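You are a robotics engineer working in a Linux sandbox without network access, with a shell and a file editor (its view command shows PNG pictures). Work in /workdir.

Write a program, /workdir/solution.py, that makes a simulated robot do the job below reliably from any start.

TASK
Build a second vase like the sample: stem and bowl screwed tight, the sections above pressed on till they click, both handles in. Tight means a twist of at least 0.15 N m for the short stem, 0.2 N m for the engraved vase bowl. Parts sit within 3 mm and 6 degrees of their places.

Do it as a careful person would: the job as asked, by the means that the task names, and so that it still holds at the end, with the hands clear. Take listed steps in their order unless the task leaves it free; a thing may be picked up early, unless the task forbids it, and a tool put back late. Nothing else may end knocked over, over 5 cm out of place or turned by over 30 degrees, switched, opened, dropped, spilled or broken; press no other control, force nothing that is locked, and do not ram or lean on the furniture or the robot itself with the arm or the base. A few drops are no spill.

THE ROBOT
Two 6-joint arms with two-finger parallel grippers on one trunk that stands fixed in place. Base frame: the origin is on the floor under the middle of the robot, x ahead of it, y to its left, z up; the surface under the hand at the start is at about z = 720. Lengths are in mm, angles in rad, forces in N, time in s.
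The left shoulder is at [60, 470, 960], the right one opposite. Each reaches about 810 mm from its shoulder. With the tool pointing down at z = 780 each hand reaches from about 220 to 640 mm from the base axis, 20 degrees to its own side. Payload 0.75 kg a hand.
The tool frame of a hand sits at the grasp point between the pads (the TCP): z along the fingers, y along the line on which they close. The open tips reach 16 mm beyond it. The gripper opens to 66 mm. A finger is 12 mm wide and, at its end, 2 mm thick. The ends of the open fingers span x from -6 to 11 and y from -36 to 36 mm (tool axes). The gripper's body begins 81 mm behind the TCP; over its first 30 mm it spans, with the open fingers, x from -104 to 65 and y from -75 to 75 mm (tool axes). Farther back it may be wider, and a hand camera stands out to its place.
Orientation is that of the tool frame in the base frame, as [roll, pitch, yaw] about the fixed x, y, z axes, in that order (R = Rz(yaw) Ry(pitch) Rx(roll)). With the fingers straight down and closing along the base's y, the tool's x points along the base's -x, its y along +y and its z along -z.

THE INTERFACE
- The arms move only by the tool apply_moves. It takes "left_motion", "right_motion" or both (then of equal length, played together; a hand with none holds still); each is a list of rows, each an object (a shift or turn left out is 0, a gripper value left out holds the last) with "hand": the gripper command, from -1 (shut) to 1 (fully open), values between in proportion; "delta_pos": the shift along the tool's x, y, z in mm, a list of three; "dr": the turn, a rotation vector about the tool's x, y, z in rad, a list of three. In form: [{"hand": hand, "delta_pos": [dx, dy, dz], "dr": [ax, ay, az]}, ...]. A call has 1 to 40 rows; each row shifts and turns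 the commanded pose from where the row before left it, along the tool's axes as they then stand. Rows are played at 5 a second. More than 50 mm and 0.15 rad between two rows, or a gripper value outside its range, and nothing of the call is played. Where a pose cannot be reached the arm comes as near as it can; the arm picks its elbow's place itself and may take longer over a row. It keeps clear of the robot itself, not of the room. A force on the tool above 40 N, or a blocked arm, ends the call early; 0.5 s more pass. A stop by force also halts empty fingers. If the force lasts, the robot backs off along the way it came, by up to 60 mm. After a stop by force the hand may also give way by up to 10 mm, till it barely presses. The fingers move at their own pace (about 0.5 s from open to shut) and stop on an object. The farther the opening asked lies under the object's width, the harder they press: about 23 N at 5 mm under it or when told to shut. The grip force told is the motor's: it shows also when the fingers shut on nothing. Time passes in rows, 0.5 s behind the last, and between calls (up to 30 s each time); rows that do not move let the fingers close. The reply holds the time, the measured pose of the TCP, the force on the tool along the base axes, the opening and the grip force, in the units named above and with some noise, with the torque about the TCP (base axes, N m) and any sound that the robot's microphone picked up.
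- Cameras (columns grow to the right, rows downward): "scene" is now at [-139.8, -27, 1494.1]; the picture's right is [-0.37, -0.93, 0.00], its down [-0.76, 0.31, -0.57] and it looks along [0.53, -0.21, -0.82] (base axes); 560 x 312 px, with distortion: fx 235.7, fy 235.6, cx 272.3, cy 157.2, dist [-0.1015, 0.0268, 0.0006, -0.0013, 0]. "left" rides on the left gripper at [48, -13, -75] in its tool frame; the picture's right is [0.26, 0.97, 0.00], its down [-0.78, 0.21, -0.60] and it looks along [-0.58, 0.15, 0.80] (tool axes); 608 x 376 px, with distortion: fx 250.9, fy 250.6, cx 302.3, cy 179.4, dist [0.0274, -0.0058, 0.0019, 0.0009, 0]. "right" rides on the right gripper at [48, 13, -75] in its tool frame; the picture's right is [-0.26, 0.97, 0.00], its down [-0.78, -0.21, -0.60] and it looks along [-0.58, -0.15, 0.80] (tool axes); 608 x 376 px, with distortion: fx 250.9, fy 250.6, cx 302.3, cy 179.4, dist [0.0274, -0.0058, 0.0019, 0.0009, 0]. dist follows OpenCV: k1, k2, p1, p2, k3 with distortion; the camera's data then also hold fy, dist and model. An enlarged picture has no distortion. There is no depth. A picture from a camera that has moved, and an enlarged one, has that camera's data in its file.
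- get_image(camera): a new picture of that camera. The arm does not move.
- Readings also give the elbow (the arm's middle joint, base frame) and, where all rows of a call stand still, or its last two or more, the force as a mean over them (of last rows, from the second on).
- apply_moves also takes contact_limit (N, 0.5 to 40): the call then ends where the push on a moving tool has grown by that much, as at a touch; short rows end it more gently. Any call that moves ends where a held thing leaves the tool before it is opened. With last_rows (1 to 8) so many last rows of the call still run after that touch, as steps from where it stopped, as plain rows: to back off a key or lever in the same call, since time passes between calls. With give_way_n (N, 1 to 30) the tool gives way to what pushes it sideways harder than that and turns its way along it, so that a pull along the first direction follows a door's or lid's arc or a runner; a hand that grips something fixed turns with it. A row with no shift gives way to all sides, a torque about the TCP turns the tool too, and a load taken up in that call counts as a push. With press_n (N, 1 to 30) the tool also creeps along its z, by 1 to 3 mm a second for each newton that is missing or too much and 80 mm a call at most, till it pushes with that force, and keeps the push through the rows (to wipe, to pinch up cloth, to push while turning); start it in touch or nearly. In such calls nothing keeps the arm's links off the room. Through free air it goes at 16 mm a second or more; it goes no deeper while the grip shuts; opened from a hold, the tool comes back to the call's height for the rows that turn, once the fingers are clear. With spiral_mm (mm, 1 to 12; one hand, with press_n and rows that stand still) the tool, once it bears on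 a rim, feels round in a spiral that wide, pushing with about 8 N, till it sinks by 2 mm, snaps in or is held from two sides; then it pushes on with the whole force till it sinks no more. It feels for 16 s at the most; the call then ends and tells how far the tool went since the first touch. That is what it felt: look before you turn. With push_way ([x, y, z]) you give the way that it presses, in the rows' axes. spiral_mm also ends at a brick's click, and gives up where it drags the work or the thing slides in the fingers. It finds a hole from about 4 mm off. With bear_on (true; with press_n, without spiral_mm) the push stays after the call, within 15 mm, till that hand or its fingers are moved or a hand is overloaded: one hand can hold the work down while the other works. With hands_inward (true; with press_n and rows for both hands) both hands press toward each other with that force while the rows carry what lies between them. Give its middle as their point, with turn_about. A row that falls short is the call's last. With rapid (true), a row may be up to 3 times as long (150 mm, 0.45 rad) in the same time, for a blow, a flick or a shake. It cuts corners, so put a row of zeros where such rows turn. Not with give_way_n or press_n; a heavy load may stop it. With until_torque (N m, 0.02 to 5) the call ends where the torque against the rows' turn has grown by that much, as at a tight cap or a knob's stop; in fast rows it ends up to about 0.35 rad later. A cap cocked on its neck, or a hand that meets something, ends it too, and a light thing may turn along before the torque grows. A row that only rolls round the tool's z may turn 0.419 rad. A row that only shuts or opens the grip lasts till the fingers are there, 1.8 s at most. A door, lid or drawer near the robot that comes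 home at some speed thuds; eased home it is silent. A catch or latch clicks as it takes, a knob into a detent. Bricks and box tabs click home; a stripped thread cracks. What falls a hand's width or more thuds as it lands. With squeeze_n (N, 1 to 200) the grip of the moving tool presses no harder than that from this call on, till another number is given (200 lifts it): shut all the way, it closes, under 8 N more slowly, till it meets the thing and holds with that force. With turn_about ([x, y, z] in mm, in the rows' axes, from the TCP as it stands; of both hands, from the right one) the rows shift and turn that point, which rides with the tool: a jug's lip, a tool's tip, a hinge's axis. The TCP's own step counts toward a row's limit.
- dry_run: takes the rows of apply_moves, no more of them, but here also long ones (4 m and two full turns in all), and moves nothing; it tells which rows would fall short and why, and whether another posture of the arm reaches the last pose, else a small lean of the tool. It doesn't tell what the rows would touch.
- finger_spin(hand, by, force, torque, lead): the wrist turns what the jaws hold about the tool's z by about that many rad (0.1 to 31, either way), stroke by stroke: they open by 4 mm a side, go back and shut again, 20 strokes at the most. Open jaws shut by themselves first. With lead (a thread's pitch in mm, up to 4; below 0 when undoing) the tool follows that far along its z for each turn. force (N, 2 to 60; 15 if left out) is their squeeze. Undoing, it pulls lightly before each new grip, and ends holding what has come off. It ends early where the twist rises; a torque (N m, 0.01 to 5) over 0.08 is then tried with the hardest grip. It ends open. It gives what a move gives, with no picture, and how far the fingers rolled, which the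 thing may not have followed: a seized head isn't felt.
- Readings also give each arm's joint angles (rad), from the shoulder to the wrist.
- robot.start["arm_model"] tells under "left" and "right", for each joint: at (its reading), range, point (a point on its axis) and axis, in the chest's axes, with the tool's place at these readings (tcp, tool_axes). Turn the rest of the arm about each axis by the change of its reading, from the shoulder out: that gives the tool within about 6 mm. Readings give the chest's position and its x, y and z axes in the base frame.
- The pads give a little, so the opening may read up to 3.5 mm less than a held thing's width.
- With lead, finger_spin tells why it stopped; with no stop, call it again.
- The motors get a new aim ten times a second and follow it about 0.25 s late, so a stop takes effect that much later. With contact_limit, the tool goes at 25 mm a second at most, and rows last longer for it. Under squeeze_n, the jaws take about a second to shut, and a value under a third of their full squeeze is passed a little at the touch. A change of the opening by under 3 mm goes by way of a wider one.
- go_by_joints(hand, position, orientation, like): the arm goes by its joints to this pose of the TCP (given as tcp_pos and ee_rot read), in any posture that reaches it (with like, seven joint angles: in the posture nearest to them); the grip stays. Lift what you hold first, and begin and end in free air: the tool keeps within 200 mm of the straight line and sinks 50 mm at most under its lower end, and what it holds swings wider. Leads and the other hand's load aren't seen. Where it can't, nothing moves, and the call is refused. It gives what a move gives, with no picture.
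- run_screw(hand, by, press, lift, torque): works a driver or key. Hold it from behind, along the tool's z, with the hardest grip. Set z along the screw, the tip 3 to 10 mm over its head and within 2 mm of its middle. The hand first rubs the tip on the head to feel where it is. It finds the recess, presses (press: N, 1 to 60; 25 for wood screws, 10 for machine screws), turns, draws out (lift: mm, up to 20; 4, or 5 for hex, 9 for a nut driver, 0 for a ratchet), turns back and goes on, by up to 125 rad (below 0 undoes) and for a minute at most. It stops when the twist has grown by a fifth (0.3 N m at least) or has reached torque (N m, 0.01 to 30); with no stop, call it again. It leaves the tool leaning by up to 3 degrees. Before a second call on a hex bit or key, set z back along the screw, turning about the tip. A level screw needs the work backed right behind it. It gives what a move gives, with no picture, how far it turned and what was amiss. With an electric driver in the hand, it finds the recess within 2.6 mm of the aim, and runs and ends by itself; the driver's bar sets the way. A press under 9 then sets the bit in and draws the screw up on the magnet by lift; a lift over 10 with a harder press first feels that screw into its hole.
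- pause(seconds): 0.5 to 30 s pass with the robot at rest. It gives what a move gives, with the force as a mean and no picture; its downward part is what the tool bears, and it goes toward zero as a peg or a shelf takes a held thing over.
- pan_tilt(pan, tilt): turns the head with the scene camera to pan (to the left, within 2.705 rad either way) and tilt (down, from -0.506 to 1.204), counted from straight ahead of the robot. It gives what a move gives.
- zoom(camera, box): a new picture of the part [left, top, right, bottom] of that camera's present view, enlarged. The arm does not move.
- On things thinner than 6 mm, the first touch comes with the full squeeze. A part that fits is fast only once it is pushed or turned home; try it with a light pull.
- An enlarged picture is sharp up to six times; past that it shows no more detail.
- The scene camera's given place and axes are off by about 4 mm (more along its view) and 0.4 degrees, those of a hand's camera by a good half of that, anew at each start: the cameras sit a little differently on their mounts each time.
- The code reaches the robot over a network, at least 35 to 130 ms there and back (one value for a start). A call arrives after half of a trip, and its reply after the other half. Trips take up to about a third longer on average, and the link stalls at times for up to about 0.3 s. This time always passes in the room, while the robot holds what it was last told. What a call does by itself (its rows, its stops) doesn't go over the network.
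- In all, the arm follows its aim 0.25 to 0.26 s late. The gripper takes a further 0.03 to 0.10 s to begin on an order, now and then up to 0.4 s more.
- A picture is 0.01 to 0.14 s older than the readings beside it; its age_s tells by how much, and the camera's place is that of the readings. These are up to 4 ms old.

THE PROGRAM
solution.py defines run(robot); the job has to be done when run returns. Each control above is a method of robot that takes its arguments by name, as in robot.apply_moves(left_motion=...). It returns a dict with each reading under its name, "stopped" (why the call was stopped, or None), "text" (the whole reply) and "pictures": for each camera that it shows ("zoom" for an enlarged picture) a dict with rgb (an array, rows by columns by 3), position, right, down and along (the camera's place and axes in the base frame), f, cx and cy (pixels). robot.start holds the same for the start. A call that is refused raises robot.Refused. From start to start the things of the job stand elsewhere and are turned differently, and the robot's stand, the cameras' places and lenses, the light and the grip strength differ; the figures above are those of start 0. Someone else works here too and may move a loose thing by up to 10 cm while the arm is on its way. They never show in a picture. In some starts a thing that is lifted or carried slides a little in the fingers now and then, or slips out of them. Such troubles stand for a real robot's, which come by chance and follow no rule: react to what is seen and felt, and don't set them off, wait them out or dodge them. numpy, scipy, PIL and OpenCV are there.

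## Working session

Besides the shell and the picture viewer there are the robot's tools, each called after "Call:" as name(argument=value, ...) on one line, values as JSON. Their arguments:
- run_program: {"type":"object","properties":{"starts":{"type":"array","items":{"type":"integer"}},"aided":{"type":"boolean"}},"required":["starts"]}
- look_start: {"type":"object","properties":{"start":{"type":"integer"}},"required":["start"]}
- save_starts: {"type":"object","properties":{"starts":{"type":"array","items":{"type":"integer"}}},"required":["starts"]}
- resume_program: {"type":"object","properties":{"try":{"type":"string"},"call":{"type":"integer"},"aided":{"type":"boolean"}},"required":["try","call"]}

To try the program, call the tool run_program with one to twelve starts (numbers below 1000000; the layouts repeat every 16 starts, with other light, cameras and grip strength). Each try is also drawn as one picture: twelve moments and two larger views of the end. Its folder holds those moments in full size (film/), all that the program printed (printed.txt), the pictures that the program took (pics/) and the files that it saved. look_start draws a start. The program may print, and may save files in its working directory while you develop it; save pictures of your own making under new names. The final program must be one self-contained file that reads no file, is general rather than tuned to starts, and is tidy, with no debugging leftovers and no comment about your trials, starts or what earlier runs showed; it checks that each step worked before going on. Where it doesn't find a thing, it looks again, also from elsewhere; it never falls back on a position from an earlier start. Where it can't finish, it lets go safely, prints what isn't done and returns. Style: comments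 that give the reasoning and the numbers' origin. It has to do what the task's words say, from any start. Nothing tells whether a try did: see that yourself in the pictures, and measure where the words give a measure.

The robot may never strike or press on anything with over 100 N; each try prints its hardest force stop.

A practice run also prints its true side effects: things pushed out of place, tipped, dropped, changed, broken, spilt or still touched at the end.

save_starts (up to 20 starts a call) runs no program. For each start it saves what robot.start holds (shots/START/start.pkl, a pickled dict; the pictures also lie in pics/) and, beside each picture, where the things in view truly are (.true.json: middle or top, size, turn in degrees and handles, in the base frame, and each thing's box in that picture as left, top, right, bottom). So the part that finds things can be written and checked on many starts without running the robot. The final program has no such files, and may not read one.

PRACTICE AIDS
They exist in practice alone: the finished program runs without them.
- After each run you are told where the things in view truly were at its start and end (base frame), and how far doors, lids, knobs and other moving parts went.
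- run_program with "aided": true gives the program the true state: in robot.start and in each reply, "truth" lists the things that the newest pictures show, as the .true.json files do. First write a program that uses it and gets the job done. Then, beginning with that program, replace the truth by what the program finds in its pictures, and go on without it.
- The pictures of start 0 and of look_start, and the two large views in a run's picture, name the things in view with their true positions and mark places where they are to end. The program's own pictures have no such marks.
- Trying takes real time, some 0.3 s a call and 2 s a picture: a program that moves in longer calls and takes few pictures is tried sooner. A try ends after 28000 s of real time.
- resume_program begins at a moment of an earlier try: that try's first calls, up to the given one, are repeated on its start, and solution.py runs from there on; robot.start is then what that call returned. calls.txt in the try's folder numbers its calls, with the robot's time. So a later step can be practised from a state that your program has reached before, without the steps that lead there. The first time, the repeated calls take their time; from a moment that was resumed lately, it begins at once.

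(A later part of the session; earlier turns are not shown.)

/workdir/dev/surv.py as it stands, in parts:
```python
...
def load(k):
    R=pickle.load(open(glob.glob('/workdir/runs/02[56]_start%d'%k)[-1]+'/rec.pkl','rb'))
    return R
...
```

```bash
cd /workdir; cat src/f_cell.py; cat dev/wrap.py
```

```text
# ---------------------------------------------------------------- the cell

WALL = 1e5      # a post this wide is a straight wall


class Cell:
    """The robot with its cameras, and what is known of the things on the table."""

    def __init__(self, robot):
        self.robot, self.arms, self.heard = robot, {}, ''
        self.lenses = {name: View(picture) for name, picture in robot.start['pictures'].items()}
        self.greys = {}                 # the table's colour in each camera
        self.head_error = np.eye(4)     # takes the head camera's told pose to its true one
        self.things = {}                # name: Thing. The new vase is the foot with more and more pieces.
        self.missing = dict(KIT)        # name: pieces, of what has yet to be found
        self.outline = None             # the convex hull of the kit, once it has been surveyed
        self.vacated = []               # posts of parts that have been taken away: there is table
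        self.last_seen = None           # where the thing was that went missing last
        self.ruled_out = []             # places at which a missing part seemed to be, but wasn't
        self.random = np.random.default_rng(0)
        self.whim = 0.0                 # chance added to costs after a failure, so that another way is tried
        for hand in ('left', 'right'):
            self.arms[hand] = Arm(self, hand)
        self.left, self.right = self.arms.values()

    def call(self, name, **options):
        reply = getattr(self.robot, name)(**options)
        if 'left_tcp_pos' in reply:
            for arm in self.arms.values():
                arm.take(reply)
        self.heard += ''.join(line for line in reply['text'].splitlines() if 'heard' in line)
        return reply

    def look(self, camera, at=None, span=30.0):
        """A picture; with `at`, enlarged so that it reaches about `span` mm above and below that point."""
        lens, arm = self.lenses[camera], self.arms.get(camera)
        if arm is not None:
            lens.pose = arm.tool @ arm.mount
        if at is None:
            picture = self.call('get_image', camera=camera)['pictures'][camera]
        else:
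            half = np.clip(span * lens.scale(at) / lens.size[1], 1 / 12, 1 / 2) * lens.size
            middle = np.clip(lens.project(at), half, lens.size - half)
            corners = [int(round(v)) for v in (*(middle - half), *(middle + half))]
            picture = self.call('zoom', camera=camera, box=corners)['pictures']['zoom']
        if camera not in self.greys:    # each camera's first picture shows mostly table at its top
            self.greys[camera] = np.median(np.float32(picture['rgb'])[:120].reshape(-1, 3), axis=0)
        view = View(picture, None, self.greys[camera])
        view.pose = lens.pose = self.head_error @ view.pose if arm is None else lens.pose
        if arm is not None:
            view.fingers = [Body(fingers(arm.gap), inverse(arm.mount))]
        return view

    # -- what stands where

    @property
    def vase(self):
        return self.things['foot']

    def piece(self, name):
        """A section's pose in the vase's frame; None if it isn't on yet."""
        return next((place for shape, place in self.vase.pieces if shape is SHAPES[name]), None)

    def empty(self, name):
        """The places for handles in the block or on the vase that have none."""
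        if name == 'foot' and self.piece('shoulder') is None:
            return []
        places = [self.piece('shoulder') @ socket for socket in SOCKETS] if name == 'foot' else [place for _, place in KIT[name][1:]]
        taken = [place for shape, place in self.things[name].pieces if shape is HANDLE]
        return [place for place in places if all(norm((place - other)[:3, 3]) > 20 for other in taken)]

    def standing(self, *but):
        return [thing for name, thing in self.things.items()
                if name not in but and all(thing is not arm.held for arm in self.arms.values())]

    def scenery(self, *but):
        return [body for thing in self.standing(*but) for body in thing.bodies(drawn=False)]

    def posts(self, *but):
        """What the arms keep clear of: the things, the robot's plate, and the unknown tools behind the kit.

        The posts of sign and block are too wide by 5 to 8 mm, which is used up when a step has failed before.
        To get at a part that rests on the vase or on the block, the fingers have to come close to that.
        """
        back = max((thing.place[0] for thing in self.things.values()), default=WALL) + 170
        wanted = [thing for thing in self.standing() if thing not in self.standing(*but)]
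        posts = [(PLATE_EDGE - WALL, 0, WALL, PLATE_TOP), (back + WALL, 0, WALL, TABLE + 150)]
        sunk = 8 * any(thing.shape is HANDLE and thing.middle[2] > TABLE + 15 for thing in wanted)
        for thing in self.standing(*but, *['foot'] * any(thing.perched for thing in wanted)):
            for x, y, radius, top in thing.posts():
                low = thing.shape in (SIGN, BLOCK) and top < TABLE + 40
                posts.append((x, y, radius - low * min(12 * self.whim, 8), top - low * sunk))
        return posts

    @property
    def floor(self):
        """Hands stay above low clutter, and above anything that has not been found."""
        return TABLE + max([30] + [place[2, 3] + shape.height for pieces in self.missing.values() for shape, place in pieces])

    @property
    def complete(self):
        return set(self.missing) <= {'sign'}

    def among_kit(self, P):
        return (self.outline.equations @ [*P[:2], 1] < 0).all()

    def searched(self, P):
        """Whether a place is in reach, and not farther behind the kit than a thing is moved or rolls."""
        back = WALL if self.outline is None else self.outline.max_bound[0] + 110
        return PLATE_EDGE < P[0] < back and min(norm((P - arm.chain.shoulder)[:2]) for arm in self.arms.values()) < 780

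    def miss(self, thing):
        """Notes that a thing has to be found again."""
        self.last_seen = thing.middle * [1, 1, 0] + UP * TABLE
        for name in [name for name, other in self.things.items() if other is thing]:
            self.missing[name] = self.things.pop(name).pieces

    # -- going places

    def nearer(self, P):
        return min(self.arms.values(), key=lambda arm: norm(P - arm.chain.shoulder))

    def park(self, arm):
        """Takes the arm up and to its own side, out of the head's view of the table."""
        side = np.sign(arm.chain.shoulder[1])
        q = arm.reach(facing([280, 500 * side, 1080], 0.13 * side, 0.1))
        return np.abs(q - arm.q).max() < 0.05 or arm.travel(q, self.posts())

    def go(self, arm, T, then=(), **options):
        """Takes the tool to the pose T. The other arm gives way if it stands there or at the poses that follow."""
        postures = arm.reach([T, *then])
        busy = postures if arm.held is None else np.vstack([postures, arm.between(arm.q, postures[0])])     # loads make no detours
        if arm.apart(busy, arm.other.q).min() < 10 or not arm.travel(postures[0], self.posts(), **options):
            if not (self.park(arm.other) and arm.travel(postures[0], self.posts(), **options)):
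                raise Trouble(f'the {arm.hand} arm finds no way')

    def visit(self, arm, targets, turn=None, lean=None, screens=(), eyes=()):
        """Takes the hand to where its camera sees the most of some points on the table. False if there is no such place.

        screens: bodies that may hide the points. eyes: earlier places of the camera, from which this one has to differ.
        """
        choices, posts, screens, own = [], self.posts(), [Body(PLATE, np.eye(4)), *screens], fingers(OPEN)
        for _ in range(90 + 100 * len(eyes)):
            P = self.random.choice(targets) + self.random.normal(0, 90, 3)
            P[2] = self.floor + self.random.uniform(100, 190)
            T = facing(P, heading(P - arm.chain.shoulder), self.random.uniform(-0.2, 0.7) if lean is None else lean,
                       self.random.uniform(-2.5, 2.5) if turn is None else turn)
            eye = apply(T, arm.mount[:3, 3])
            seen = unit(targets - eye) @ T[:3, :3] @ unit(vec(-0.4, 0, 0.9)) > 0.92
            if seen.any() and all(norm(swing(eye - targets[0], other - targets[0])) > 0.6 for other in eyes):
                q = arm.postures(T)
                if q[2] < 2.4 and arm.clearance(q, posts) > 45:
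                    seen &= ~hidden(targets, eye, screens + [Body(own, T)])
                    choices.append((np.sum(seen / np.linalg.norm(targets - eye, axis=1)), q))
        choices.sort(key=lambda choice: -choice[0])
        return any(worth > 0 and arm.travel(q, posts, opening=OPEN) for worth, q in choices[:3])

    def watch(self, arm, P, busy):
        """Puts the arm's camera where it sees P from the side, clear of the other arm's postures `busy`."""
        posts, scenery = self.posts(), self.scenery('foot') + [Body(PLATE, np.eye(4))]
        ray = unit(vec(-0.42, 0.1 * np.sign(arm.chain.shoulder[1]), 0.9))     # passes between the open fingers
        points = P + np.array([(x, y, z) for x, y in ((15, 0), (-15, 0), (0, 15), (0, -15)) for z in (-15, 0, 15)])

        def cost(q):
            if np.isnan(q[0]) or arm.room(q, posts, OPEN) < 15 or arm.apart(q, busy) < 25:
                return math.inf
            T = arm.tool_at(q)
            eye = apply(T, arm.mount[:3, 3])
            askew = norm(swing(P - eye, T[:3, :3] @ ray))
            return norm(P - eye) / 100 + 2 * abs(unit(eye - P)[2] - 0.15) + 4 * hidden(points, eye, scenery).mean() + 15 * askew ** 2

        choices = []
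        for aside, slope, far in itertools.product((0, -0.2, 0.2, -0.4, 0.4), (0.15, 0.3, 0.45, 0.6), (240, 270, 300, 340, 390)):
            T = facing([0, 0, 0], heading(P - arm.chain.shoulder) + aside, math.pi / 2 - slope - 0.44)
            q = arm.postures(shifted(T, P - apply(T, arm.mount[:3, 3] + far * ray)))
            choices.append((cost(q) + 0.5 * abs(aside), q))
        choices.sort(key=lambda choice: choice[0])
        if choices[0][0] < math.inf and cost(arm.q) < choices[0][0] + 0.5:
            return True
        return any(price < math.inf and arm.apart(q, arm.other.q) > 10 and arm.travel(q, posts, opening=OPEN)
                   for price, q in choices[:6])

    # -- finding things

    def overview(self):
        """Enlarged pictures from the head, of all the table that the arms can reach."""
        for arm in self.arms.values():
            self.park(arm)
        return [self.look('scene', vec(x, y, TABLE + 20), 150) for y in (380, 60, -260) for x in (330, 560)]

    def seek(self, views, near=None):
        """Looks for the missing things in some views; with `near`, in close-ups of that place."""
        def allowed(P):
            if near is not None:
                return norm((P - near)[:2]) < 60
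            return self.searched(P) and all(norm((P - Q)[:2]) > 45 for Q in self.ruled_out)

        for name, thing in search(views, self.missing, self.standing(), allowed, self.outline is not None, near is not None).items():
            self.things[name] = thing
            del self.missing[name]

    def seek_on_top(self, views):
        """Looks for a lost part on the vase, or for a lost handle in a hole or socket."""
        for name in [name for name in self.missing if name in PARTS and {'foot', 'block'} <= set(self.things)]:
            places = [(owner, place) for owner in ('block', 'foot') for place in self.empty(owner)] if name == 'handle' else \
                [('foot', frame(UP * (SEATS[name] + 4)))] if ORDER.index(name) == len(self.vase.pieces) else []
            for owner, place in places:
                thing, others = Thing(self.missing[name], self.things[owner].pose @ place), self.scenery()
                view = best_view(views, thing, others)
                slide_onto(view, thing, others, 5)
                if pin_down([view], thing, others) > enough(thing):
                    if name == 'handle':
                        self.things[owner].pieces.append((HANDLE, place))
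                    else:
                        self.things[name] = thing
                    del self.missing[name]
                    break

    def confirm(self, name, views):
        """Fits a thing anew in the view that shows it best. If it is not there, it is missing from now on."""
        thing, others = self.things[name], self.scenery(name)
        if not (thing.tilted or thing.perched):
            thing.stand(TABLE)
        view = best_view(views, thing, others)
        slide_onto(view, thing, others, 9)
        if pin_down([view], thing, others) < 0.5 * enough(thing):
            self.miss(thing)
        return name in self.things

    def tour(self, views):
        """Looks for what is missing with the hands' cameras, first where the given views could not see."""
        points = np.array([(x, y, TABLE + 10) for x in range(200, 760, 40) for y in range(-480, 680, 40)], float)
        points = points[[self.searched(P) for P in points]]
        seen = np.any([view.shows(points) & ~hidden(points, view.eye, self.scenery() + view.screens) for view in views], axis=0)
        middle = np.mean([thing.place for thing in self.things.values()], axis=0) if self.last_seen is None else self.last_seen
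        points = points[np.argsort(np.linalg.norm(points - middle, axis=1) * np.where(seen, 3, 1))]
        for _ in range(16):
            arm = self.nearer(points[0])
            near = np.linalg.norm(points - points[0], axis=1) < 70
            self.park(arm.other)
            if self.visit(arm, points[near]):
                view = self.look(arm.hand)
                self.seek([view])
                if self.complete:
                    return
                near = view.shows(points, 40) & (view.depth(points) < 330) & ~hidden(points, view.eye, self.scenery() + view.screens)
            points = points[1:][~near[1:]]
            if len(points) == 0:
                break
        raise Trouble('cannot find: ' + ', '.join(self.missing))

    def examine(self, name):
        """Finds a part anew from close by and from three sides, which show whether it stands or how it lies."""
        thing, views = self.things[name], []
        arm = self.nearer(thing.middle)
        points = thing.middle + thing.shape.bound * np.array([(0, 0, 0), (1, 0, 0), (-1, 0, 0), (0, 1, 0), (0, -1, 0)])
        self.park(arm.other)
        for _ in range(3):
            if self.visit(arm, points, screens=self.scenery(name), eyes=[view.eye for view in views]):
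                views.append(self.look(arm.hand, thing.middle, 75))
        if views:
            self.miss(thing)
            self.seek(views, thing.middle)
            self.ruled_out += [thing.middle] * (name in self.missing)

    def review(self):
        """Checks from the head that everything stands where it is thought to, and finds what doesn't."""
        views, self.ruled_out = self.overview(), []
< truncated lines 271-335 >
...places, turn, lean):
                    view = self.look(arm.hand)
                    if not arm.sightings:
                        self.find_mount(arm, view)
                    cov = self.sight(arm, view)
                    if cov is not None:
                        shots.append((arm, arm.q, view))
                        arm.sightings.append((arm.q, view.pose, cov))
                        arm.learn()
            if len(arm.sightings) < 3:
                raise Trouble(f'the {arm.hand} camera does not recognise the kit')
            self.park(arm)
        head = Mover(overview[0].eye, 6, 0.01)
        movers = {thing: Mover(thing.middle, (8, 8, 0.01), (0, 0, 0.1)) for thing in self.standing()}
        fit([(view, head) for view in overview] + [(view, Mover(view.eye, 10, 0.05)) for _, _, view in shots],
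            [body for thing, mover in movers.items() for body in thing.bodies(mover)], (3, 2, 1.2))
        # So far the head alone has told where the robot stands among the things; the arms' readings are as good.
        back = frame(-0.6 * (self.left.base + self.right.base) / 2 * [1, 1, 0])
        self.head_error = back @ head.motion
        for thing, mover in movers.items():
            thing.pose = back @ mover.motion @ thing.pose
        for view in overview + [view for _, _, view in shots]:
            view.pose = back @ view.pose
        for arm in self.arms.values():
            refitted = [(q, view, self.resect(view, (1.2,))) for whose, q, view in shots if whose is arm]
            arm.sightings = [(q, view.pose, cov) for q, view, cov in refitted if cov is not None]
            arm.learn()
        return [view for _, _, view in shots]


# ================================================================ development wrapper
import pickle, io, base64, zlib, sys, time, traceback
np.set_printoptions(precision=2, suppress=True, linewidth=200)
NAMES={'vase foot':'foot','black foot bead':'bead','short stem':'stem','engraved vase bowl':'bowl','copper band':'band','lugged shoulder':'shoulder','copper collar':'collar','black neck':'neck','round knop':'knop','fluted mouth':'mouth','handle block':'block','sample vase':'sample','sample sign':'sign'}
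STD = ('time_s', 'left_', 'right_', 'chest', 'head pan')
LOG, STATE, OUT, CUR = [], None, '.', [None]
class REPLIES:
    def append(x):
        if OUT == '.':
            with open('replay.stream', 'ab') as f: pickle.dump(x, f)
def log(*a):
    j = CUR[0]; LOG.append('%4d %4.0f ' % (j.ncalls, j.now) + ' '.join(str(x) for x in a))
def extra(r): return ' | '.join(l for l in r['text'].split('\n') if not l.startswith(STD) and 'joints allow' not in l)
def _registry(robot):
    reg = {'robot': robot}
    reg.update({'class ' + k: v for k, v in globals().items() if isinstance(v, type) and v.__module__ == Arm.__module__})
    reg.update({'shape ' + k: v for k, v in SHAPES.items()})
    reg.update({'const ' + k: v for k, v in globals().items() if isinstance(v, Shape)})
    return reg
def freeze(job):
    ids = {id(v): k for k, v in _registry(job.robot).items()}
    class P(pickle.Pickler):
        def persistent_id(s, o):
            if isinstance(o, np.ndarray) and o.size > 100000: return 'blank %s' % ' '.join(map(str, o.shape))
            return ids.get(id(o))
    f = io.BytesIO(); P(f).dump(job)
    return base64.b64encode(zlib.compress(f.getvalue())).decode()
def thaw(robot, state):
    reg = _registry(robot)
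    class U(pickle.Unpickler):
        def persistent_load(s, k): return np.zeros([int(x) for x in k.split()[1:]], np.float32) if k.startswith('blank') else reg[k]
    job = U(io.BytesIO(zlib.decompress(base64.b64decode(state)))).load()
    if not hasattr(job, 'outline'):
        job.outline = ConvexHull([p[:2] for p in job.vacated] + [t.place[:2] for t in job.things.values()]) if job.step else None
    job.__dict__.setdefault('last_seen', None); job.__dict__.setdefault('ruled_out', [])
    for a in job.arms.values(): a.__dict__.setdefault('shut', False); a.__dict__.setdefault('force', np.zeros(3))
    return job
def overlay(view, bodies, text):
    im = np.ascontiguousarray(np.clip(view.rgb, 0, 255).astype(np.uint8)[:, :, ::-1])
    for b in bodies:
        if b.drawn:
            o = Outline(view, b, bodies, 7)
            for p, k in zip(o.uv, o.rim): cv2.circle(im, tuple(int(x) for x in p * 16), 14, (0, 255, 0) if k else (255, 0, 255), -1, cv2.LINE_AA, 4)
    if view.pose[2, 1] > 0: im = np.ascontiguousarray(im[::-1, ::-1])
    cv2.putText(im, text, (3, 14), 0, 0.5, (0, 255, 255), 1)
    return im
_fit = fit
def fit(views, bodies, reaches):
    counts = _fit(views, bodies, reaches); who = sys._getframe(1).f_code.co_name; j = CUR[0]
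    if who in ('pin_down', 'track'): who = sys._getframe(2).f_code.co_name
    if j is not None and who == 'observe' and len(views) == 1: log('      side match %.2f' % share(counts))
    elif j is not None and who not in ('candidates', 'lug_error', 'find_swing'):
        j.counts = counts; j.fitted = (views, bodies)
        if OUT != '.':
            for view, _ in views[:2]:
                name = '%04d_%s' % (getattr(view, 'index', 0), who)
                cv2.imwrite('%s/%s.jpg' % (OUT, name), overlay(view, bodies, name + ' %.2f' % share(counts)))
    return counts
_pin_down = pin_down
def pin_down(view, thing, others):
    match = _pin_down(view, thing, others); len(view) > 1 and CUR[0] and CUR[0].__dict__.setdefault('joint', []).append((match, thing.pose[2, 2])); CUR[0] and setattr(CUR[0], 'match', match)
    if sys._getframe(2).f_code.co_name == 'draw_handle': log('      block match %.2f' % match, 'z %.0f' % (thing.place[2] - TABLE))
    return match
_track = track
def track(view, bodies, P, reach):
    match, motion = _track(view, bodies, P, reach)
    if sys._getframe(1).f_code.co_name == 'disagreement': log('      track %.2f' % match, apply(motion, P) - P, np.degrees(rotvec(motion[:3, :3])).round(1))
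    return match, motion
class DArm(Arm):
    def take(s, reply):
        Arm.take(s, reply); s.force = np.array(reply[s.hand + '_wrist_force'])
    def settle(s, T, point=(0, 0, 0), within=0.6):
        n = s.cell.ncalls; r = Arm.settle(s, T, point, within); e = apply(T, point) - apply(s.tool, point)
        log('      settle', s.cell.ncalls - n, 'calls', e, np.degrees(difference(T, s.tool)[3:]).round(1), 'elbow %.2f' % s.q[2]); return r
    def lower(s, by, stride, **k):
        T = s.tool
        try: return Arm.lower(s, by, stride, **k)
        finally: log('      lower %.1f' % by, s.tool[:3, 3] - T[:3, 3] + UP * by, 'F', s.force)
    def stir(s, force):
        z = s.tool[:3, 3]; Arm.stir(s, force); log('      stir', force, s.tool[:3, 3] - z, 'F', s.force)
    def close_on(s, thing, width, squeeze=FULL):
        try: Arm.close_on(s, thing, width, squeeze)
        finally: log('      close gap', s.gap, 'of', width, 'hold', s.hold[:3, 3] if s.held else None)
    def skim(s, goal, posts):
        path = Arm.skim(s, goal, posts)
        if path is None: log('      skim none')
        else:
            z = (s.tool_at(path) @ s.hold)[:, 2, 3] - TABLE; log('      skim', len(path), 'load height %.0f max %.0f end %.0f' % (z[0], z.max(), z[-1]))
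        return path
    def press(s, force, rows=2):
        z = s.tool[:3, 3]; Arm.press(s, force, rows)
        if force: log('      press', force, s.tool[:3, 3] - z, 'F', s.force)
    def orbit(s, angle, sink=0.):
        z = s.tool[:3, 3]; Arm.orbit(s, angle, sink); log('      orbit %.1f' % angle, s.tool[:3, 3] - z, 'F', s.force, 'tz', s.torque[2], 'gap', s.gap)
    def touch_down(s):
        z = s.tool[:3, 3]; Arm.touch_down(s); log('      touch', s.tool[:3, 3] - z, 'F', s.force)
    def learn(s):
        Arm.learn(s); res = [difference(seen, s.tool_at(q) @ s.mount) for q, seen, _ in s.sightings]
        log('   learn', s.hand, len(res), 'offs', np.degrees(s.offsets).round(1), 'base', s.base.round(1), 'res', np.array([norm(r[:3]) for r in res]).round(1))
class DJob(Job):
    def __init__(s, robot):
        s.ncalls, s.now, s.true, s.step = 0, 0., {}, 0; CUR[0] = s; s.note(robot.start.get('truth'))
        Job.__init__(s, robot)
        for arm in s.arms.values(): arm.__class__ = DArm
    def __getstate__(s): return {k: v for k, v in s.__dict__.items() if k not in ('fitted',)}
    def note(s, truth):
        for t in truth or []: s.true[NAMES.get(t['name'], t['name'])] = t
    def call(s, name, **kw):
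        s.ncalls += 1
        try: r = Job.call(s, name, **kw)
        except s.robot.Refused as e:
            REPLIES.append((s.ncalls, name, str(e))); log('#', name, 'REFUSED', e); raise
        s.note(r.get('truth')); s.now = r.get('time_s', s.now)
        if OUT == '.':
            REPLIES.append((s.ncalls, name, {**r, 'pictures': {k: {**p, 'rgb': cv2.imencode('.png', np.asarray(p['rgb']), [cv2.IMWRITE_PNG_COMPRESSION, 1])[1]} for k, p in r.get('pictures', {}).items() if name in ('zoom', 'get_image')}}))
        if 'left_tcp_pos' in r and extra(r): log('#', name, extra(r)[:300])
        return r
    def look(s, camera, at=None, span=30.):
        v = Job.look(s, camera, at, span); v.index = s.ncalls
        return v
    def err(s, name):
        t = s.true.get(name)
        return (s.things[name].place[:2] - t['centre'][:2]).round(1) if t and name in s.things else ''
    def confirm(s, name, views):
        P = s.things[name].place; ok = Job.confirm(s, name, views)
        log('   confirm', name, ok, 'match %.2f' % s.match, 'moved', (s.things[name].place - P).round(1) if ok else '', 'err', s.err(name)); return ok
    def seek_on_top(s, views):
        before = set(s.missing); Job.seek_on_top(s, views); log('   on top', before - set(s.missing), 'match %.2f' % getattr(s, 'match', 0))
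    def disagreement(s, taker, error, reach):
        e = Job.disagreement(s, taker, error, reach); P = taker.other.held.middle
        log('      disagree', apply(e, P) - P, np.degrees(rotvec(e[:3, :3])).round(1), 'change', apply(e, P) - apply(error, P), 'last %.2f' % share(s.counts), s.counts[-1]); return e
    def seek(s, views, near=None):
        before = set(s.missing); s.joint = []; Job.seek(s, views, near)
        if s.joint: log('   joint', len(views), 'views', ' '.join('%.2f@%.0f' % (m, math.degrees(math.acos(min(c, 1)))) for m, c in sorted(s.joint)[::-1][:7]))
        if before: log('   seek found', [(n, s.things[n].middle.round().tolist(), 'tilt %.0f' % math.degrees(math.acos(min(s.things[n].pose[2, 2], 1)))) if len(before) < 5 else n for n in before - set(s.missing)], 'missing', list(s.missing))
    def examine(s, name):
        log('  examine', name, {k: v for k, v in s.true.get(name, {}).items() if k in ('centre', 'tilt', 'yaw')}); Job.examine(s, name)
    def lug_error(s, *a):
        e = Job.lug_error(s, *a); log('   lug error %.2f' % e); return e
    def find_swing(s, arm, views):
        pose = Job.find_swing(s, arm, views); log('      swing', (pose - arm.held.pose)[:3, 3]); return pose
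    def meeting(s, name, giver, *a):
        r = Job.meeting(s, name, giver, *a)
        if giver.held is not None: log('   meeting cost %.1f' % r[0], r[1] is not None and r[1][:3, 3], r[1] is not None and r[1][:3, 2])
        return r
    def hand_over(s, name):
        log('  hand_over', name, 'from', s.holder(name).hand); Job.hand_over(s, name)
    def survey(s):
        Job.survey(s); log('   errors', ' '.join('%s %s' % (n, s.err(n)) for n in s.things), 'head', difference(s.head_error @ s.lenses['scene'].pose, s.lenses['scene'].pose)[:3])
    def choose_site(s):
        site = Job.choose_site(s); log('   site', site, 'from', s.vase.place); return site
    def seize(s, name, grasp, *a):
        log('  take', name, grasp.arm.hand, 'lean %.2f cost %.1f' % (-math.asin(grasp.tool[2, 0]), grasp.cost)); Job.seize(s, name, grasp, *a)
    def put(s, name, goals):
        Job.put(s, name, goals); log('  put', name, s.things[name].place)
    def regard(s, arm):
        H = arm.hold; Job.regard(s, arm); d = difference(arm.hold, H); log('      regard %.2f' % share(s.counts), d[:3], np.degrees(d[3:]).round(1))
    def watch(s, arm, P, busy):
        q = arm.q; ok = Job.watch(s, arm, P, busy); eye = apply(arm.tool, arm.mount[:3, 3])
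        log('   watch', arm.hand, ok, 'moved' if norm(q - arm.q) > 0.02 else 'stays', 'far %.0f slope %.2f' % (norm(eye - P), unit(eye - P)[2])); return ok
    def observe(s, arm, joint, first=False):
        V, H, n = s.vase.pose, arm.hold, len(s.vase.pieces); pose = None
        try: pose = Job.observe(s, arm, joint, first)
        finally:
            c = s.counts; side = s.fitted[0][-1][0]; d = (side.pose @ inverse(arm.other.tool @ arm.other.mount)); P = apply(V, joint)
            txt = 'vase %d:%.2f' % (c[:n, 0].sum(), share(c[:n])) + ' top %d:%.2f' % (c[n - 1, 0], share(c[n - 1])) + ' fing %.2f' % share(c[n])
            if arm.held is not None: txt += ' part %d:%.2f slid %s' % (c[n + 1, 0], share(c[n + 1]), (arm.hold - H)[:3, 3].round(1))
            txt += ' vase %s cam %s' % ((apply(s.vase.pose, joint) - P).round(1), (apply(d, P) - P).round(1))
            if pose is not None:
                rel = inverse(s.vase.pose) @ pose; lat = s.vase.pose[:3, :3] @ ((rel[:3, 3] - joint) * [1, 1, 0])
                txt += ' rel %s z %.1f tilt %.1f' % (lat[:2], rel[2, 3], math.degrees(norm(swing(rel[:3, 2], UP))))
            log('    observe', 'first' * first, txt)
        return pose
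    def recover(s, *a, **k):
        log(' RECOVER')
        try: Job.recover(s, *a, **k)
        finally:
            for n in s.missing: log('   truth of missing', n, {k: v for k, v in s.true.get(n, {}).items() if k != 'box'})
    def persist(s, step, *args):
        def logged(*a):
            try: return step(*a)
            except (Trouble, s.robot.Refused) as t:
                log(' TROUBLE', t, ' < '.join(f.name for f in traceback.extract_tb(t.__traceback__)[::-1][:6])); print(s.ncalls, step.__name__, args, end=' '); raise
        Job.persist(s, logged, *args)
def run(robot):
    t0 = time.time(); job = CUR[0] = DJob(robot) if STATE is None else thaw(robot, STATE); states = {}
    start = {k: v for k, v in robot.start.items()}
    try:
        steps = job.steps()
        for k in range(job.step, min(len(steps), LAST)):
            job.step = k; states[k] = (job.ncalls, freeze(job)); log('STEP', k, steps[k][0], 'real %.0f' % (time.time() - t0))
            try: job.persist(*steps[k][1:])
            except Trouble:
                job.give_up(); print('Not done: ' + '; '.join(what for what, *_ in steps[k:])); return
        job.step = k + 1; states[k + 1] = (job.ncalls, freeze(job))
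        print('The vase is built.' if LAST >= len(steps) else 'stopped')
    except Exception:
        print(traceback.format_exc()[-900:])
    finally:
        log('END real %.0f cpu %.0f' % (time.time() - t0, time.process_time())); print(LOG[-1])
        open(OUT + '/log.txt', 'w').write('\n'.join(LOG) + '\n')
        if OUT == '.': pickle.dump(dict(start=start, states=states), open('replay.pkl', 'wb'))
LAST = 99
```

```bash
cd /workdir; grep -n "does not meet" -B22 -A12 runs/038_start80/log.txt | cut -c1-210 | head -80; grep -n "close gap" runs/03[78]_start*/log.txt | grep "of 52.1" | awk '{print $1, $6}' | sed 's/runs.//; s/.log.txt//' | tr '\n' ' '
```

```text
366- 787 1651    joint 2 views 0.94@69 0.94@69 0.10@69 0.08@62 0.05@71 0.05@71 0.05@68
367- 787 1651    seek found [('mouth', [519.0, 175.0, 741.0], 'tilt 69')] missing []
368- 787 1651   take mouth left lean -1.41 cost 4.4
369- 789 1657    confirm mouth True match 0.92 moved [-0.4 -2.5 -0.1] err [ 9.7 19.8]
370- 793 1664       settle 4 calls [ 0.22  0.45 -0.73] [ 0.   0.  -0.1] elbow 0.93
371- 797 1670       lower 40.7 [-3.19  0.57 -0.42] F [-4.   2.3  0.8]
372- 799 1673       close gap 22.3 of 19.5 hold [-6.61 -2.22 12.78]
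373- 800 1674   hand_over mouth from left
374- 801 1674       regard 0.98 [0.81 2.81 1.58] [ 4.2 -0.5 -1.4]
375- 801 1674    meeting cost 3.6 [293.99 -38.76 961.82] [ 0.95 -0.16 -0.27]
376- 801 1674       skim 158 load height 27 max 236 end 236
377- 805 1698       regard 0.93 [ 0.02 -0.09 -0.22] [ 0.1 -0.1 -0. ]
378- 807 1706       track 0.69 [-0.   0.3 -3.5] [ 0.  -0.6  0.5]
379- 808 1706       disagree [ 0.06  0.25 -3.4 ] [ 0.1 -0.6  0.4] change [ 0.06  0.25 -3.4 ] last 0.70 [183. 126.]
380- 810 1711       track 0.70 [-0.22  0.73 -0.33] [-0.3 -0.2  0.3]
381- 811 1711       disagree [ 0.08  0.81 -3.39] [-0.  -0.8  0.7] change [0.02 0.57 0.02] last 0.69 [174. 114.]
382- 813 1714       track 0.66 [ 0.06 -0.18 -0.93] [-0.1 -1.   0. ]
383- 814 1714       disagree [ 0.22  0.64 -4.02] [ 0.2 -0.2  0.4] change [ 0.15 -0.18 -0.64] last 0.65 [217. 136.]
384- 817 1719       close gap 52.1 of 52.1 hold [32.78 -0.41 41.21]
385- 822 1736       regard 0.98 [-0.08 -0.91 -0.02] [ 1.7 -0.6 -1.2]
386- 822 1736       skim 118 load height 236 max 236 end 45
387- 825 1750       regard 0.97 [-0.1   0.03  0.09] [-0.1 -0.1 -0.1]
388: 833 1759  TROUBLE the right hand does not meet the table touch_down < touch_down < put < put < move < set_aside
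389- 833 1759  RECOVER
390- 834 1761 # apply_moves heard: thud, thud
391- 843 1774    confirm sample True match 0.58 moved [ 0.1 -0.  -0.1] err [1.1 5.5]
392- 843 1774    confirm block True match 0.83 moved [-0. -0.  0.] err [-0.6  4.9]
393- 843 1774    confirm sign True match 1.02 moved [-0.  0.  0.] err [-0.9  5.4]
394- 843 1774    confirm foot True match 0.72 moved [-0.  -0.   0.1] err [-3.4  6.2]
395- 843 1774    confirm mouth False match -0.00 moved  err 
396- 843 1774    seek found [] missing ['mouth']
397- 843 1774    on top set() match 0.00
398- 843 1774    seek found [] missing ['mouth']
399- 846 1797    seek found [] missing ['mouth']
400- 848 1802    seek found [] missing ['mouth']
037_start64:182: 52.0 037_start64:269: 50.4 037_start64:309: 54.0 037_start65:255: 52.7 037_start65:298: 53.8 037_start66:243: 53.7 037_start66:283: 53.8 037_start67:269: 54.1 037_start67:308: 53.8 037_start67:316: 53.9 037_start68:243: 52.8 037_start68:284: 53.8 037_start69:249: 52.7 037_start69:287: 53.9 037_start70:25: 52.4 037_start70:265: 51.8 037_start70:306: 53.8 037_start70:324: 53.2 037_start71:250: 54.0 037_start71:291: 53.5 037_start72:265: 54.0 037_start72:304: 54.2 037_start73:276: 53.8 037_start73:314: 54.0 037_start75:256: 52.3 037_start75:322: 53.7 037_start75:330: 54.0 038_start74:293: 53.3 038_start74:373: 53.8 038_start74:381: 53.9 038_start76:312: 52.9 038_start76:358: 53.9 038_start78:298: 52.9 038_start78:340: 54.1 038_start78:400: 53.5 038_start79:345: 53.2 038_start79:390: 53.7 038_start79:422: 53.9 038_start80:215: 53.7 038_start80:332: 53.9 038_start80:384: 52.1 038_start81:316: 52.5 038_start81:346: 52.8 038_start81:411: 52.6 038_start81:484:1079 of 038_start81:513:1129 of 038_start82:317: 53.7 038_start83:284: 53.8 038_start83:301: 54.0 038_start83:343: 52.2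 038_start85:288: 52.8 038_start85:346: 54.2 038_start86:24: 51.8 038_start86:291: 53.9 038_start86:330: 54.1 038_start86:375: 52.6 
```

```bash
cd /workdir; sed -n 268,340p src/f_cell.py; sed -n 40,100p src/a_geom.py
```

```text
    def review(self):
        """Checks from the head that everything stands where it is thought to, and finds what doesn't."""
        views, self.ruled_out = self.overview(), []
        for name, thing in list(self.things.items()):
            others = self.scenery(name)
            if thing.tilted and not thing.perched:
                self.miss(thing)
            elif exposure(best_view(views, thing, others), thing, others)[1] > 0.8:
                self.confirm(name, views)
        for find in (self.seek, self.seek_on_top, self.seek, self.tour, self.tour, self.tour):
            lost = [name for name, pieces in self.missing.items() if len(pieces) == 1 and pieces[0][0] in (*RESTS, HANDLE)]
            find(views)
            for name in lost:
                if name in self.things and not self.things[name].perched:
                    self.examine(name)
            if self.complete:
                return
        raise Trouble('cannot find: ' + ', '.join(self.missing))

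    def survey(self):
        """Finds everything, and where the hands and their cameras truly are."""
        for arm in self.arms.values():
            arm.resync()
        self.call('pan_tilt', pan=0.05, tilt=0.9)
        self.lenses['scene'] = View(self.call('get_image', camera='scene')['pictures']['scene'])
        views = self.overview()
        self.seek(views)
        if len(self.things) < 4:
            raise Trouble('the head does not see the kit')
        views += self.calibrate(views)
        self.seek(views)
        if not self.complete:
            self.tour(views)
        self.outline = ConvexHull([thing.place[:2] for thing in self.things.values()])

    # -- calibration

    def find_mount(self, arm, view):
        """The camera's place on the hand, from where it sees the open fingers."""
        view.pose, view.fingers = arm.first_mount, []
        # Here the world is the tool frame; the plate of the base frame lies far outside the picture.
        fit([(view, Mover(view.eye, 2.5, 0.003))], [Body(fingers(arm.gap), np.eye(4))], (5, 4, 3, 2, 1.5, 1, 0.7))
        arm.mount = arm.first_mount = view.pose
        view.pose, view.fingers = arm.tool @ arm.mount, [Body(fingers(arm.gap), inverse(arm.mount))]

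    def resect(self, view, reaches):
        """Fits a camera's pose to the things. Returns its covariance, or None if too few edges agree."""
        camera = Mover(view.eye, 10, 0.05)
        counts = fit([(view, camera)], [body for thing in self.standing() for body in thing.bodies()], reaches)
        return camera.cov if share(counts) > 0.4 and counts[:, 1].sum() > 80 else None

    def sight(self, arm, view):
        """Finds the hand camera's true pose in a view; the readings may be off by several degrees."""
        bodies, expected, best = [body for thing in self.standing() for body in thing.bodies()], view.pose, (-1, None)
        for roll in np.radians(np.arange(-8, 9, 2) if not arm.sightings else (-2, 0, 2)):
            view.pose = expected @ frame(R=rot([0, 0, roll]))
            shift, score = best_shift(view, bodies, bodies, 39 if len(arm.sightings) < 3 else 19)
            if score > best[0]:
                best = score, view.pose @ frame(R=rot([shift[1] / 280, -shift[0] / 280, 0]))
        view.pose = best[1]
        return self.resect(view, (10, 7, 5, 3, 2, 1.5))

    def calibrate(self, overview):
        """Sights the things from postures that differ in every joint, then fits things and cameras together."""
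        places, shots = np.array([thing.place + 10 * UP for thing in self.standing('sign')]), []
        for arm in self.arms.values():
            for k, (turn, lean) in enumerate(((0, 0.1), (1.2, 0.0), (-1.2, 0.3), (0, 0.5), (0.6, -0.1), (-0.6, 0.1)) * 2):
                if len(arm.sightings) < 6 and self.visit(arm, places, turn, lean):
                    view = self.look(arm.hand)
                    if not arm.sightings:
                        self.find_mount(arm, view)
                    cov = self.sight(arm, view)
                    if cov is not None:

def wrap(angle, period=2 * math.pi):
    return (angle + period / 2) % period - period / 2


def frame(p=(0, 0, 0), R=np.eye(3)):
    T = np.eye(4)
    T[:3, :3], T[:3, 3] = R, p
    return T


def inverse(T):
    return frame(-T[:3, :3].T @ T[:3, 3], T[:3, :3].T)


def apply(T, P):
    return np.asarray(P, float) @ T[:3, :3].T + T[:3, 3]


def shifted(T, by):
    return frame(by) @ T


def placed(balls, T):
    """Balls (centre, radius) at one pose, or at each of a stack of them."""
    centres = balls[:, :3] @ np.swapaxes(T[..., :3, :3], -1, -2) + T[..., None, :3, 3]
    return np.concatenate([centres, np.broadcast_to(balls[:, 3:], centres.shape[:-1] + (1,))], -1)


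def twist(x, centre):
    """The motion that shifts `centre` by x[:3] and turns about it by x[3:]."""
    R = rot(x[3:])
    return frame(centre + x[:3] - R @ centre, R)


def difference(A, B):
    """Shift and turn (base axes) that take pose B to pose A."""
    return np.concatenate([A[..., :3, 3] - B[..., :3, 3], rotvec(A[..., :3, :3] @ np.swapaxes(B[..., :3, :3], -1, -2))], -1)


def swing(a, b):
    """The shortest turn from direction a to direction b, as a rotation vector."""
    axis = np.cross(unit(a), unit(b))
    return unit(axis) * math.atan2(norm(axis), unit(a) @ unit(b))


def upright(T, about):
    """The pose T, turned about a point so that its z is vertical."""
    return twist(np.r_[0, 0, 0, swing(T[:3, 2], UP)], about) @ T


def heading(v):
    return np.arctan2(v[..., 1], v[..., 0])


def facing(P, towards, lean=0.0, turn=0.0):
    """A tool pose whose fingers lean from straight down toward a heading; its camera is behind them."""
    return frame(P, rot(UP * towards) @ rot([0, -lean, 0]) @ DOWN @ rot([0, 0, turn]))
```

```bash
cd /workdir; cat > /tmp/q.py <<'E'
import pickle,sys
f=open('runs/038_start80/replay.stream','rb')
while True:
    try: n,name,r=pickle.load(f)
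    except EOFError: break
    if 823<=n<=835 and isinstance(r,dict) and 'right_tcp_pos' in r: print(n,name,r['right_tcp_pos'],r['right_ee_rot'],r['right_wrist_force'],r['right_finger_gap'])
    if n>836: break
E
python3 /tmp/q.py; tail -30 runs/038_start80/printed.txt | cut -c1-200; grep -n "PLATE_EDGE =" -B3 -A6 src/*.py; ls runs/038_start80 runs/038_start80/film
```

```text
823 apply_moves [311.9, -30.6, 887.1] [2.571, 0.506, -1.63] [-3.5, -2.5, -1.0] 52.1
824 apply_moves [316.0, -16.2, 816.9] [-3.136, 0.719, -0.573] [0.7, 0.6, 0.3] 52.1
826 apply_moves [315.4, -16.8, 777.1] [-3.131, 0.714, -0.574] [-2.0, -2.2, 0.7] 52.1
827 apply_moves [315.2, -16.7, 774.7] [-3.131, 0.714, -0.574] [-2.4, -2.9, 1.0] 52.1
828 apply_moves [315.5, -16.4, 773.0] [-3.128, 0.714, -0.57] [-1.1, -2.0, 1.0] 52.1
829 apply_moves [315.0, -16.9, 769.1] [-3.133, 0.716, -0.576] [-2.3, -3.4, 1.1] 52.1
830 apply_moves [314.7, -16.8, 767.3] [-3.135, 0.716, -0.576] [-3.4, -3.3, 0.8] 52.1
831 apply_moves [314.5, -17.1, 764.1] [-3.136, 0.716, -0.578] [-2.2, -2.6, 0.8] 52.1
832 apply_moves [314.2, -17.2, 761.4] [-3.136, 0.716, -0.576] [-2.1, -3.2, 1.0] 52.1
833 apply_moves [314.0, -17.3, 759.2] [-3.136, 0.716, -0.576] [-2.2, -3.5, 0.9] 52.1
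834 apply_moves [314.7, -16.5, 759.5] [-3.133, 0.716, -0.576] [-2.5, -2.2, 0.7] 65.8
835 apply_moves [345.5, -36.2, 801.7] [-3.129, 0.717, -0.576] [0.7, -0.3, -2.1] 65.8
608 add ('neck',) Trouble: the fingers stopped at 0 mm instead of 23
682 add ('knop',) Trouble: the pictures do not show the vase and its part where they should be
688 add ('knop',) Trouble: the pictures do not show the vase and its part where they should be
731 add ('mouth',) Trouble: dropped on purpose
771 add ('mouth',) Trouble: the left arm stopped: stopped in row 5 (left hand): the held thing left the tool; the commanded pose is now the measured one
833 add ('mouth',) Trouble: the right hand does not meet the table
ution.py", line 2848, in run
    try: job.persist(*steps[k][1:])
         ~~~~~~~~~~~^^^^^^^^^^^^^^^
  File "solution.py", line 2840, in persist
    Job.persist(s, logged, *args)
    ~~~~~~~~~~~^^^^^^^^^^^^^^^^^^
  File "solution.py", line 2608, in persist
    self.recover((*arguments, 'handle'), afresh=attempt % 4 == 0)
    ~~~~~~~~~~~~^^^^^^^^^^^^^^^^^^^^^^^^^^^^^^^^^^^^^^^^^^^^^^^^^
  File "solution.py", line 2832, in recover
    try: Job.recover(s, *a, **k)
         ~~~~~~~~~~~^^^^^^^^^^^^
  File "solution.py", line 2599, in recover
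    self.review()
    ~~~~~~~~~~~^^
  File "solution.py", line 1688, in review
    find(views)
    ~~~~^^^^^^^
  File "solution.py", line 2888, in _capped_tour
    if s.failed > 0 and s.step: raise RuntimeError('cut short: search failed')
                                ^^^^^^^^^^^^^^^^^^^^^^^^^^^^^^^^^^^^^^^^^^^^^^
RuntimeError: cut short: search failed

 882 1928 END real 3253 cpu 173
runs/038_start80:
calls.txt
film
film.png
log.txt
pics
printed.txt
replay.pkl
replay.stream
solution.py

runs/038_start80/film:
00_0s.png
01_61s.png
02_114s.png
03_210s.png
04_293s.png
05_468s.png
06_646s.png
07_946s.png
08_1118s.png
09_1380s.png
10_1642s.png
11_1928s.png
```

View /workdir/runs/038_start80/film.png

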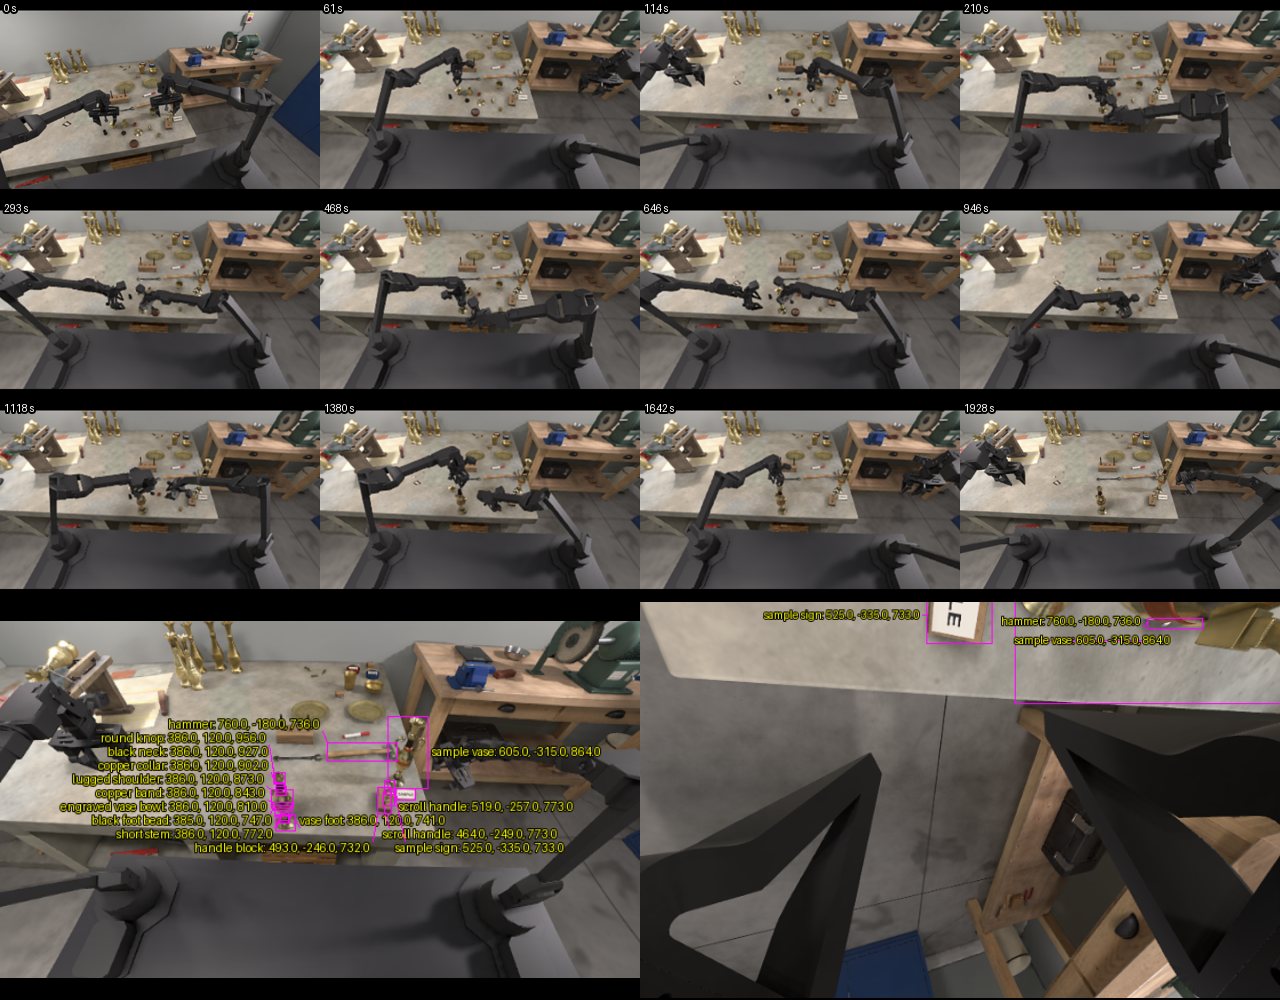

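```bash
cd /workdir; grep -n "PLATE_EDGE" src/*.py | head; python3 - <<'E'
import json,glob
for s in range(16):
    fs=glob.glob(f'shots/{s}/pics/*scene*.true.json')+glob.glob(f'shots/{s}/*scene*.true.json')
    if not fs: print(s,'none'); continue
    t=json.load(open(fs[0]))
    t=t if isinstance(t,list) else t.get('things',t)
    print(s,[ (x['name'][:10],[round(v) for v in x.get('centre',x.get('middle',[0,0]))[:2]]) for x in sorted(t,key=lambda x:x.get('centre',x.get('middle',[999]))[0])[:4]])
E
```

```text
src/c_parts.py:61:PLATE_EDGE, PLATE_TOP = 186.0, 835.0
src/c_parts.py:62:PLATE = Shape('grey', [box((-200, PLATE_EDGE), (-600, 600), (600, PLATE_TOP), drawn=False)])
src/f_cell.py:89:        posts = [(PLATE_EDGE - WALL, 0, WALL, PLATE_TOP), (back + WALL, 0, WALL, TABLE + 150)]
src/f_cell.py:112:        return PLATE_EDGE < P[0] < back and min(norm((P - arm.chain.shoulder)[:2]) for arm in self.arms.values()) < 780
src/g_plan.py:202:        front, back = max((known[:, 0] - known[:, 2]).min() + radius + 15, PLATE_EDGE + 95), known[:, 0].max()
src/g_plan.py:243:        costs += np.maximum(PLATE_EDGE + 115 - places[:, 0], 0) / 25      # the vase wanders, and the table ends near the plate
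0 [('copper ban', [375, 28]), ('round knop', [406, -152]), ('scroll han', [464, -249]), ('vase foot', [467, -12])]
1 [('round knop', [358, -329]), ('vase foot', [375, -125]), ('scroll han', [380, -254]), ('copper ban', [386, 24])]
2 [('fluted mou', [321, 197]), ('copper ban', [323, 73]), ('black foot', [336, -266]), ('lugged sho', [374, 284])]
3 [('short stem', [265, 186]), ('scroll han', [306, -54]), ('black foot', [309, 87]), ('engraved v', [326, -204])]
4 [('black neck', [342, 173]), ('scroll han', [360, -280]), ('black foot', [369, -150]), ('handle blo', [384, -263])]
5 [('copper ban', [269, 177]), ('round knop', [290, 284]), ('fluted mou', [300, 405]), ('short stem', [373, 114])]
6 [('round knop', [224, -67]), ('scroll han', [267, -235]), ('fluted mou', [276, 149]), ('short stem', [283, 6])]
7 [('short stem', [263, 46]), ('copper ban', [279, 235]), ('round knop', [286, 106]), ('scroll han', [290, -58])]
8 [('short stem', [318, 49]), ('scroll han', [344, -99]), ('handle blo', [372, -91]), ('copper ban', [377, 254])]
9 [('short stem', [338, 100]), ('black foot', [347, 34]), ('scroll han', [351, -153]), ('handle blo', [377, -140])]
10 [('scroll han', [237, -105]), ('black foot', [239, 37]), ('black neck', [253, 186]), ('handle blo', [264, -94])]
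11 [('copper ban', [321, 170]), ('engraved v', [337, -75]), ('lugged sho', [342, 297]), ('short stem', [364, 46])]
12 [('black foot', [288, 150]), ('scroll han', [304, -86]), ('copper ban', [306, 284]), ('fluted mou', [309, 371])]
13 [('scroll han', [251, -274]), ('fluted mou', [270, -33]), ('handle blo', [278, -262]), ('lugged sho', [281, 264])]
14 [('vase foot', [224, 352]), ('black foot', [228, 208]), ('lugged sho', [259, -7]), ('scroll han', [309, -142])]
15 [('copper col', [232, 199]), ('scroll han', [249, -178]), ('handle blo', [277, -169]), ('black foot', [305, -79])]
```

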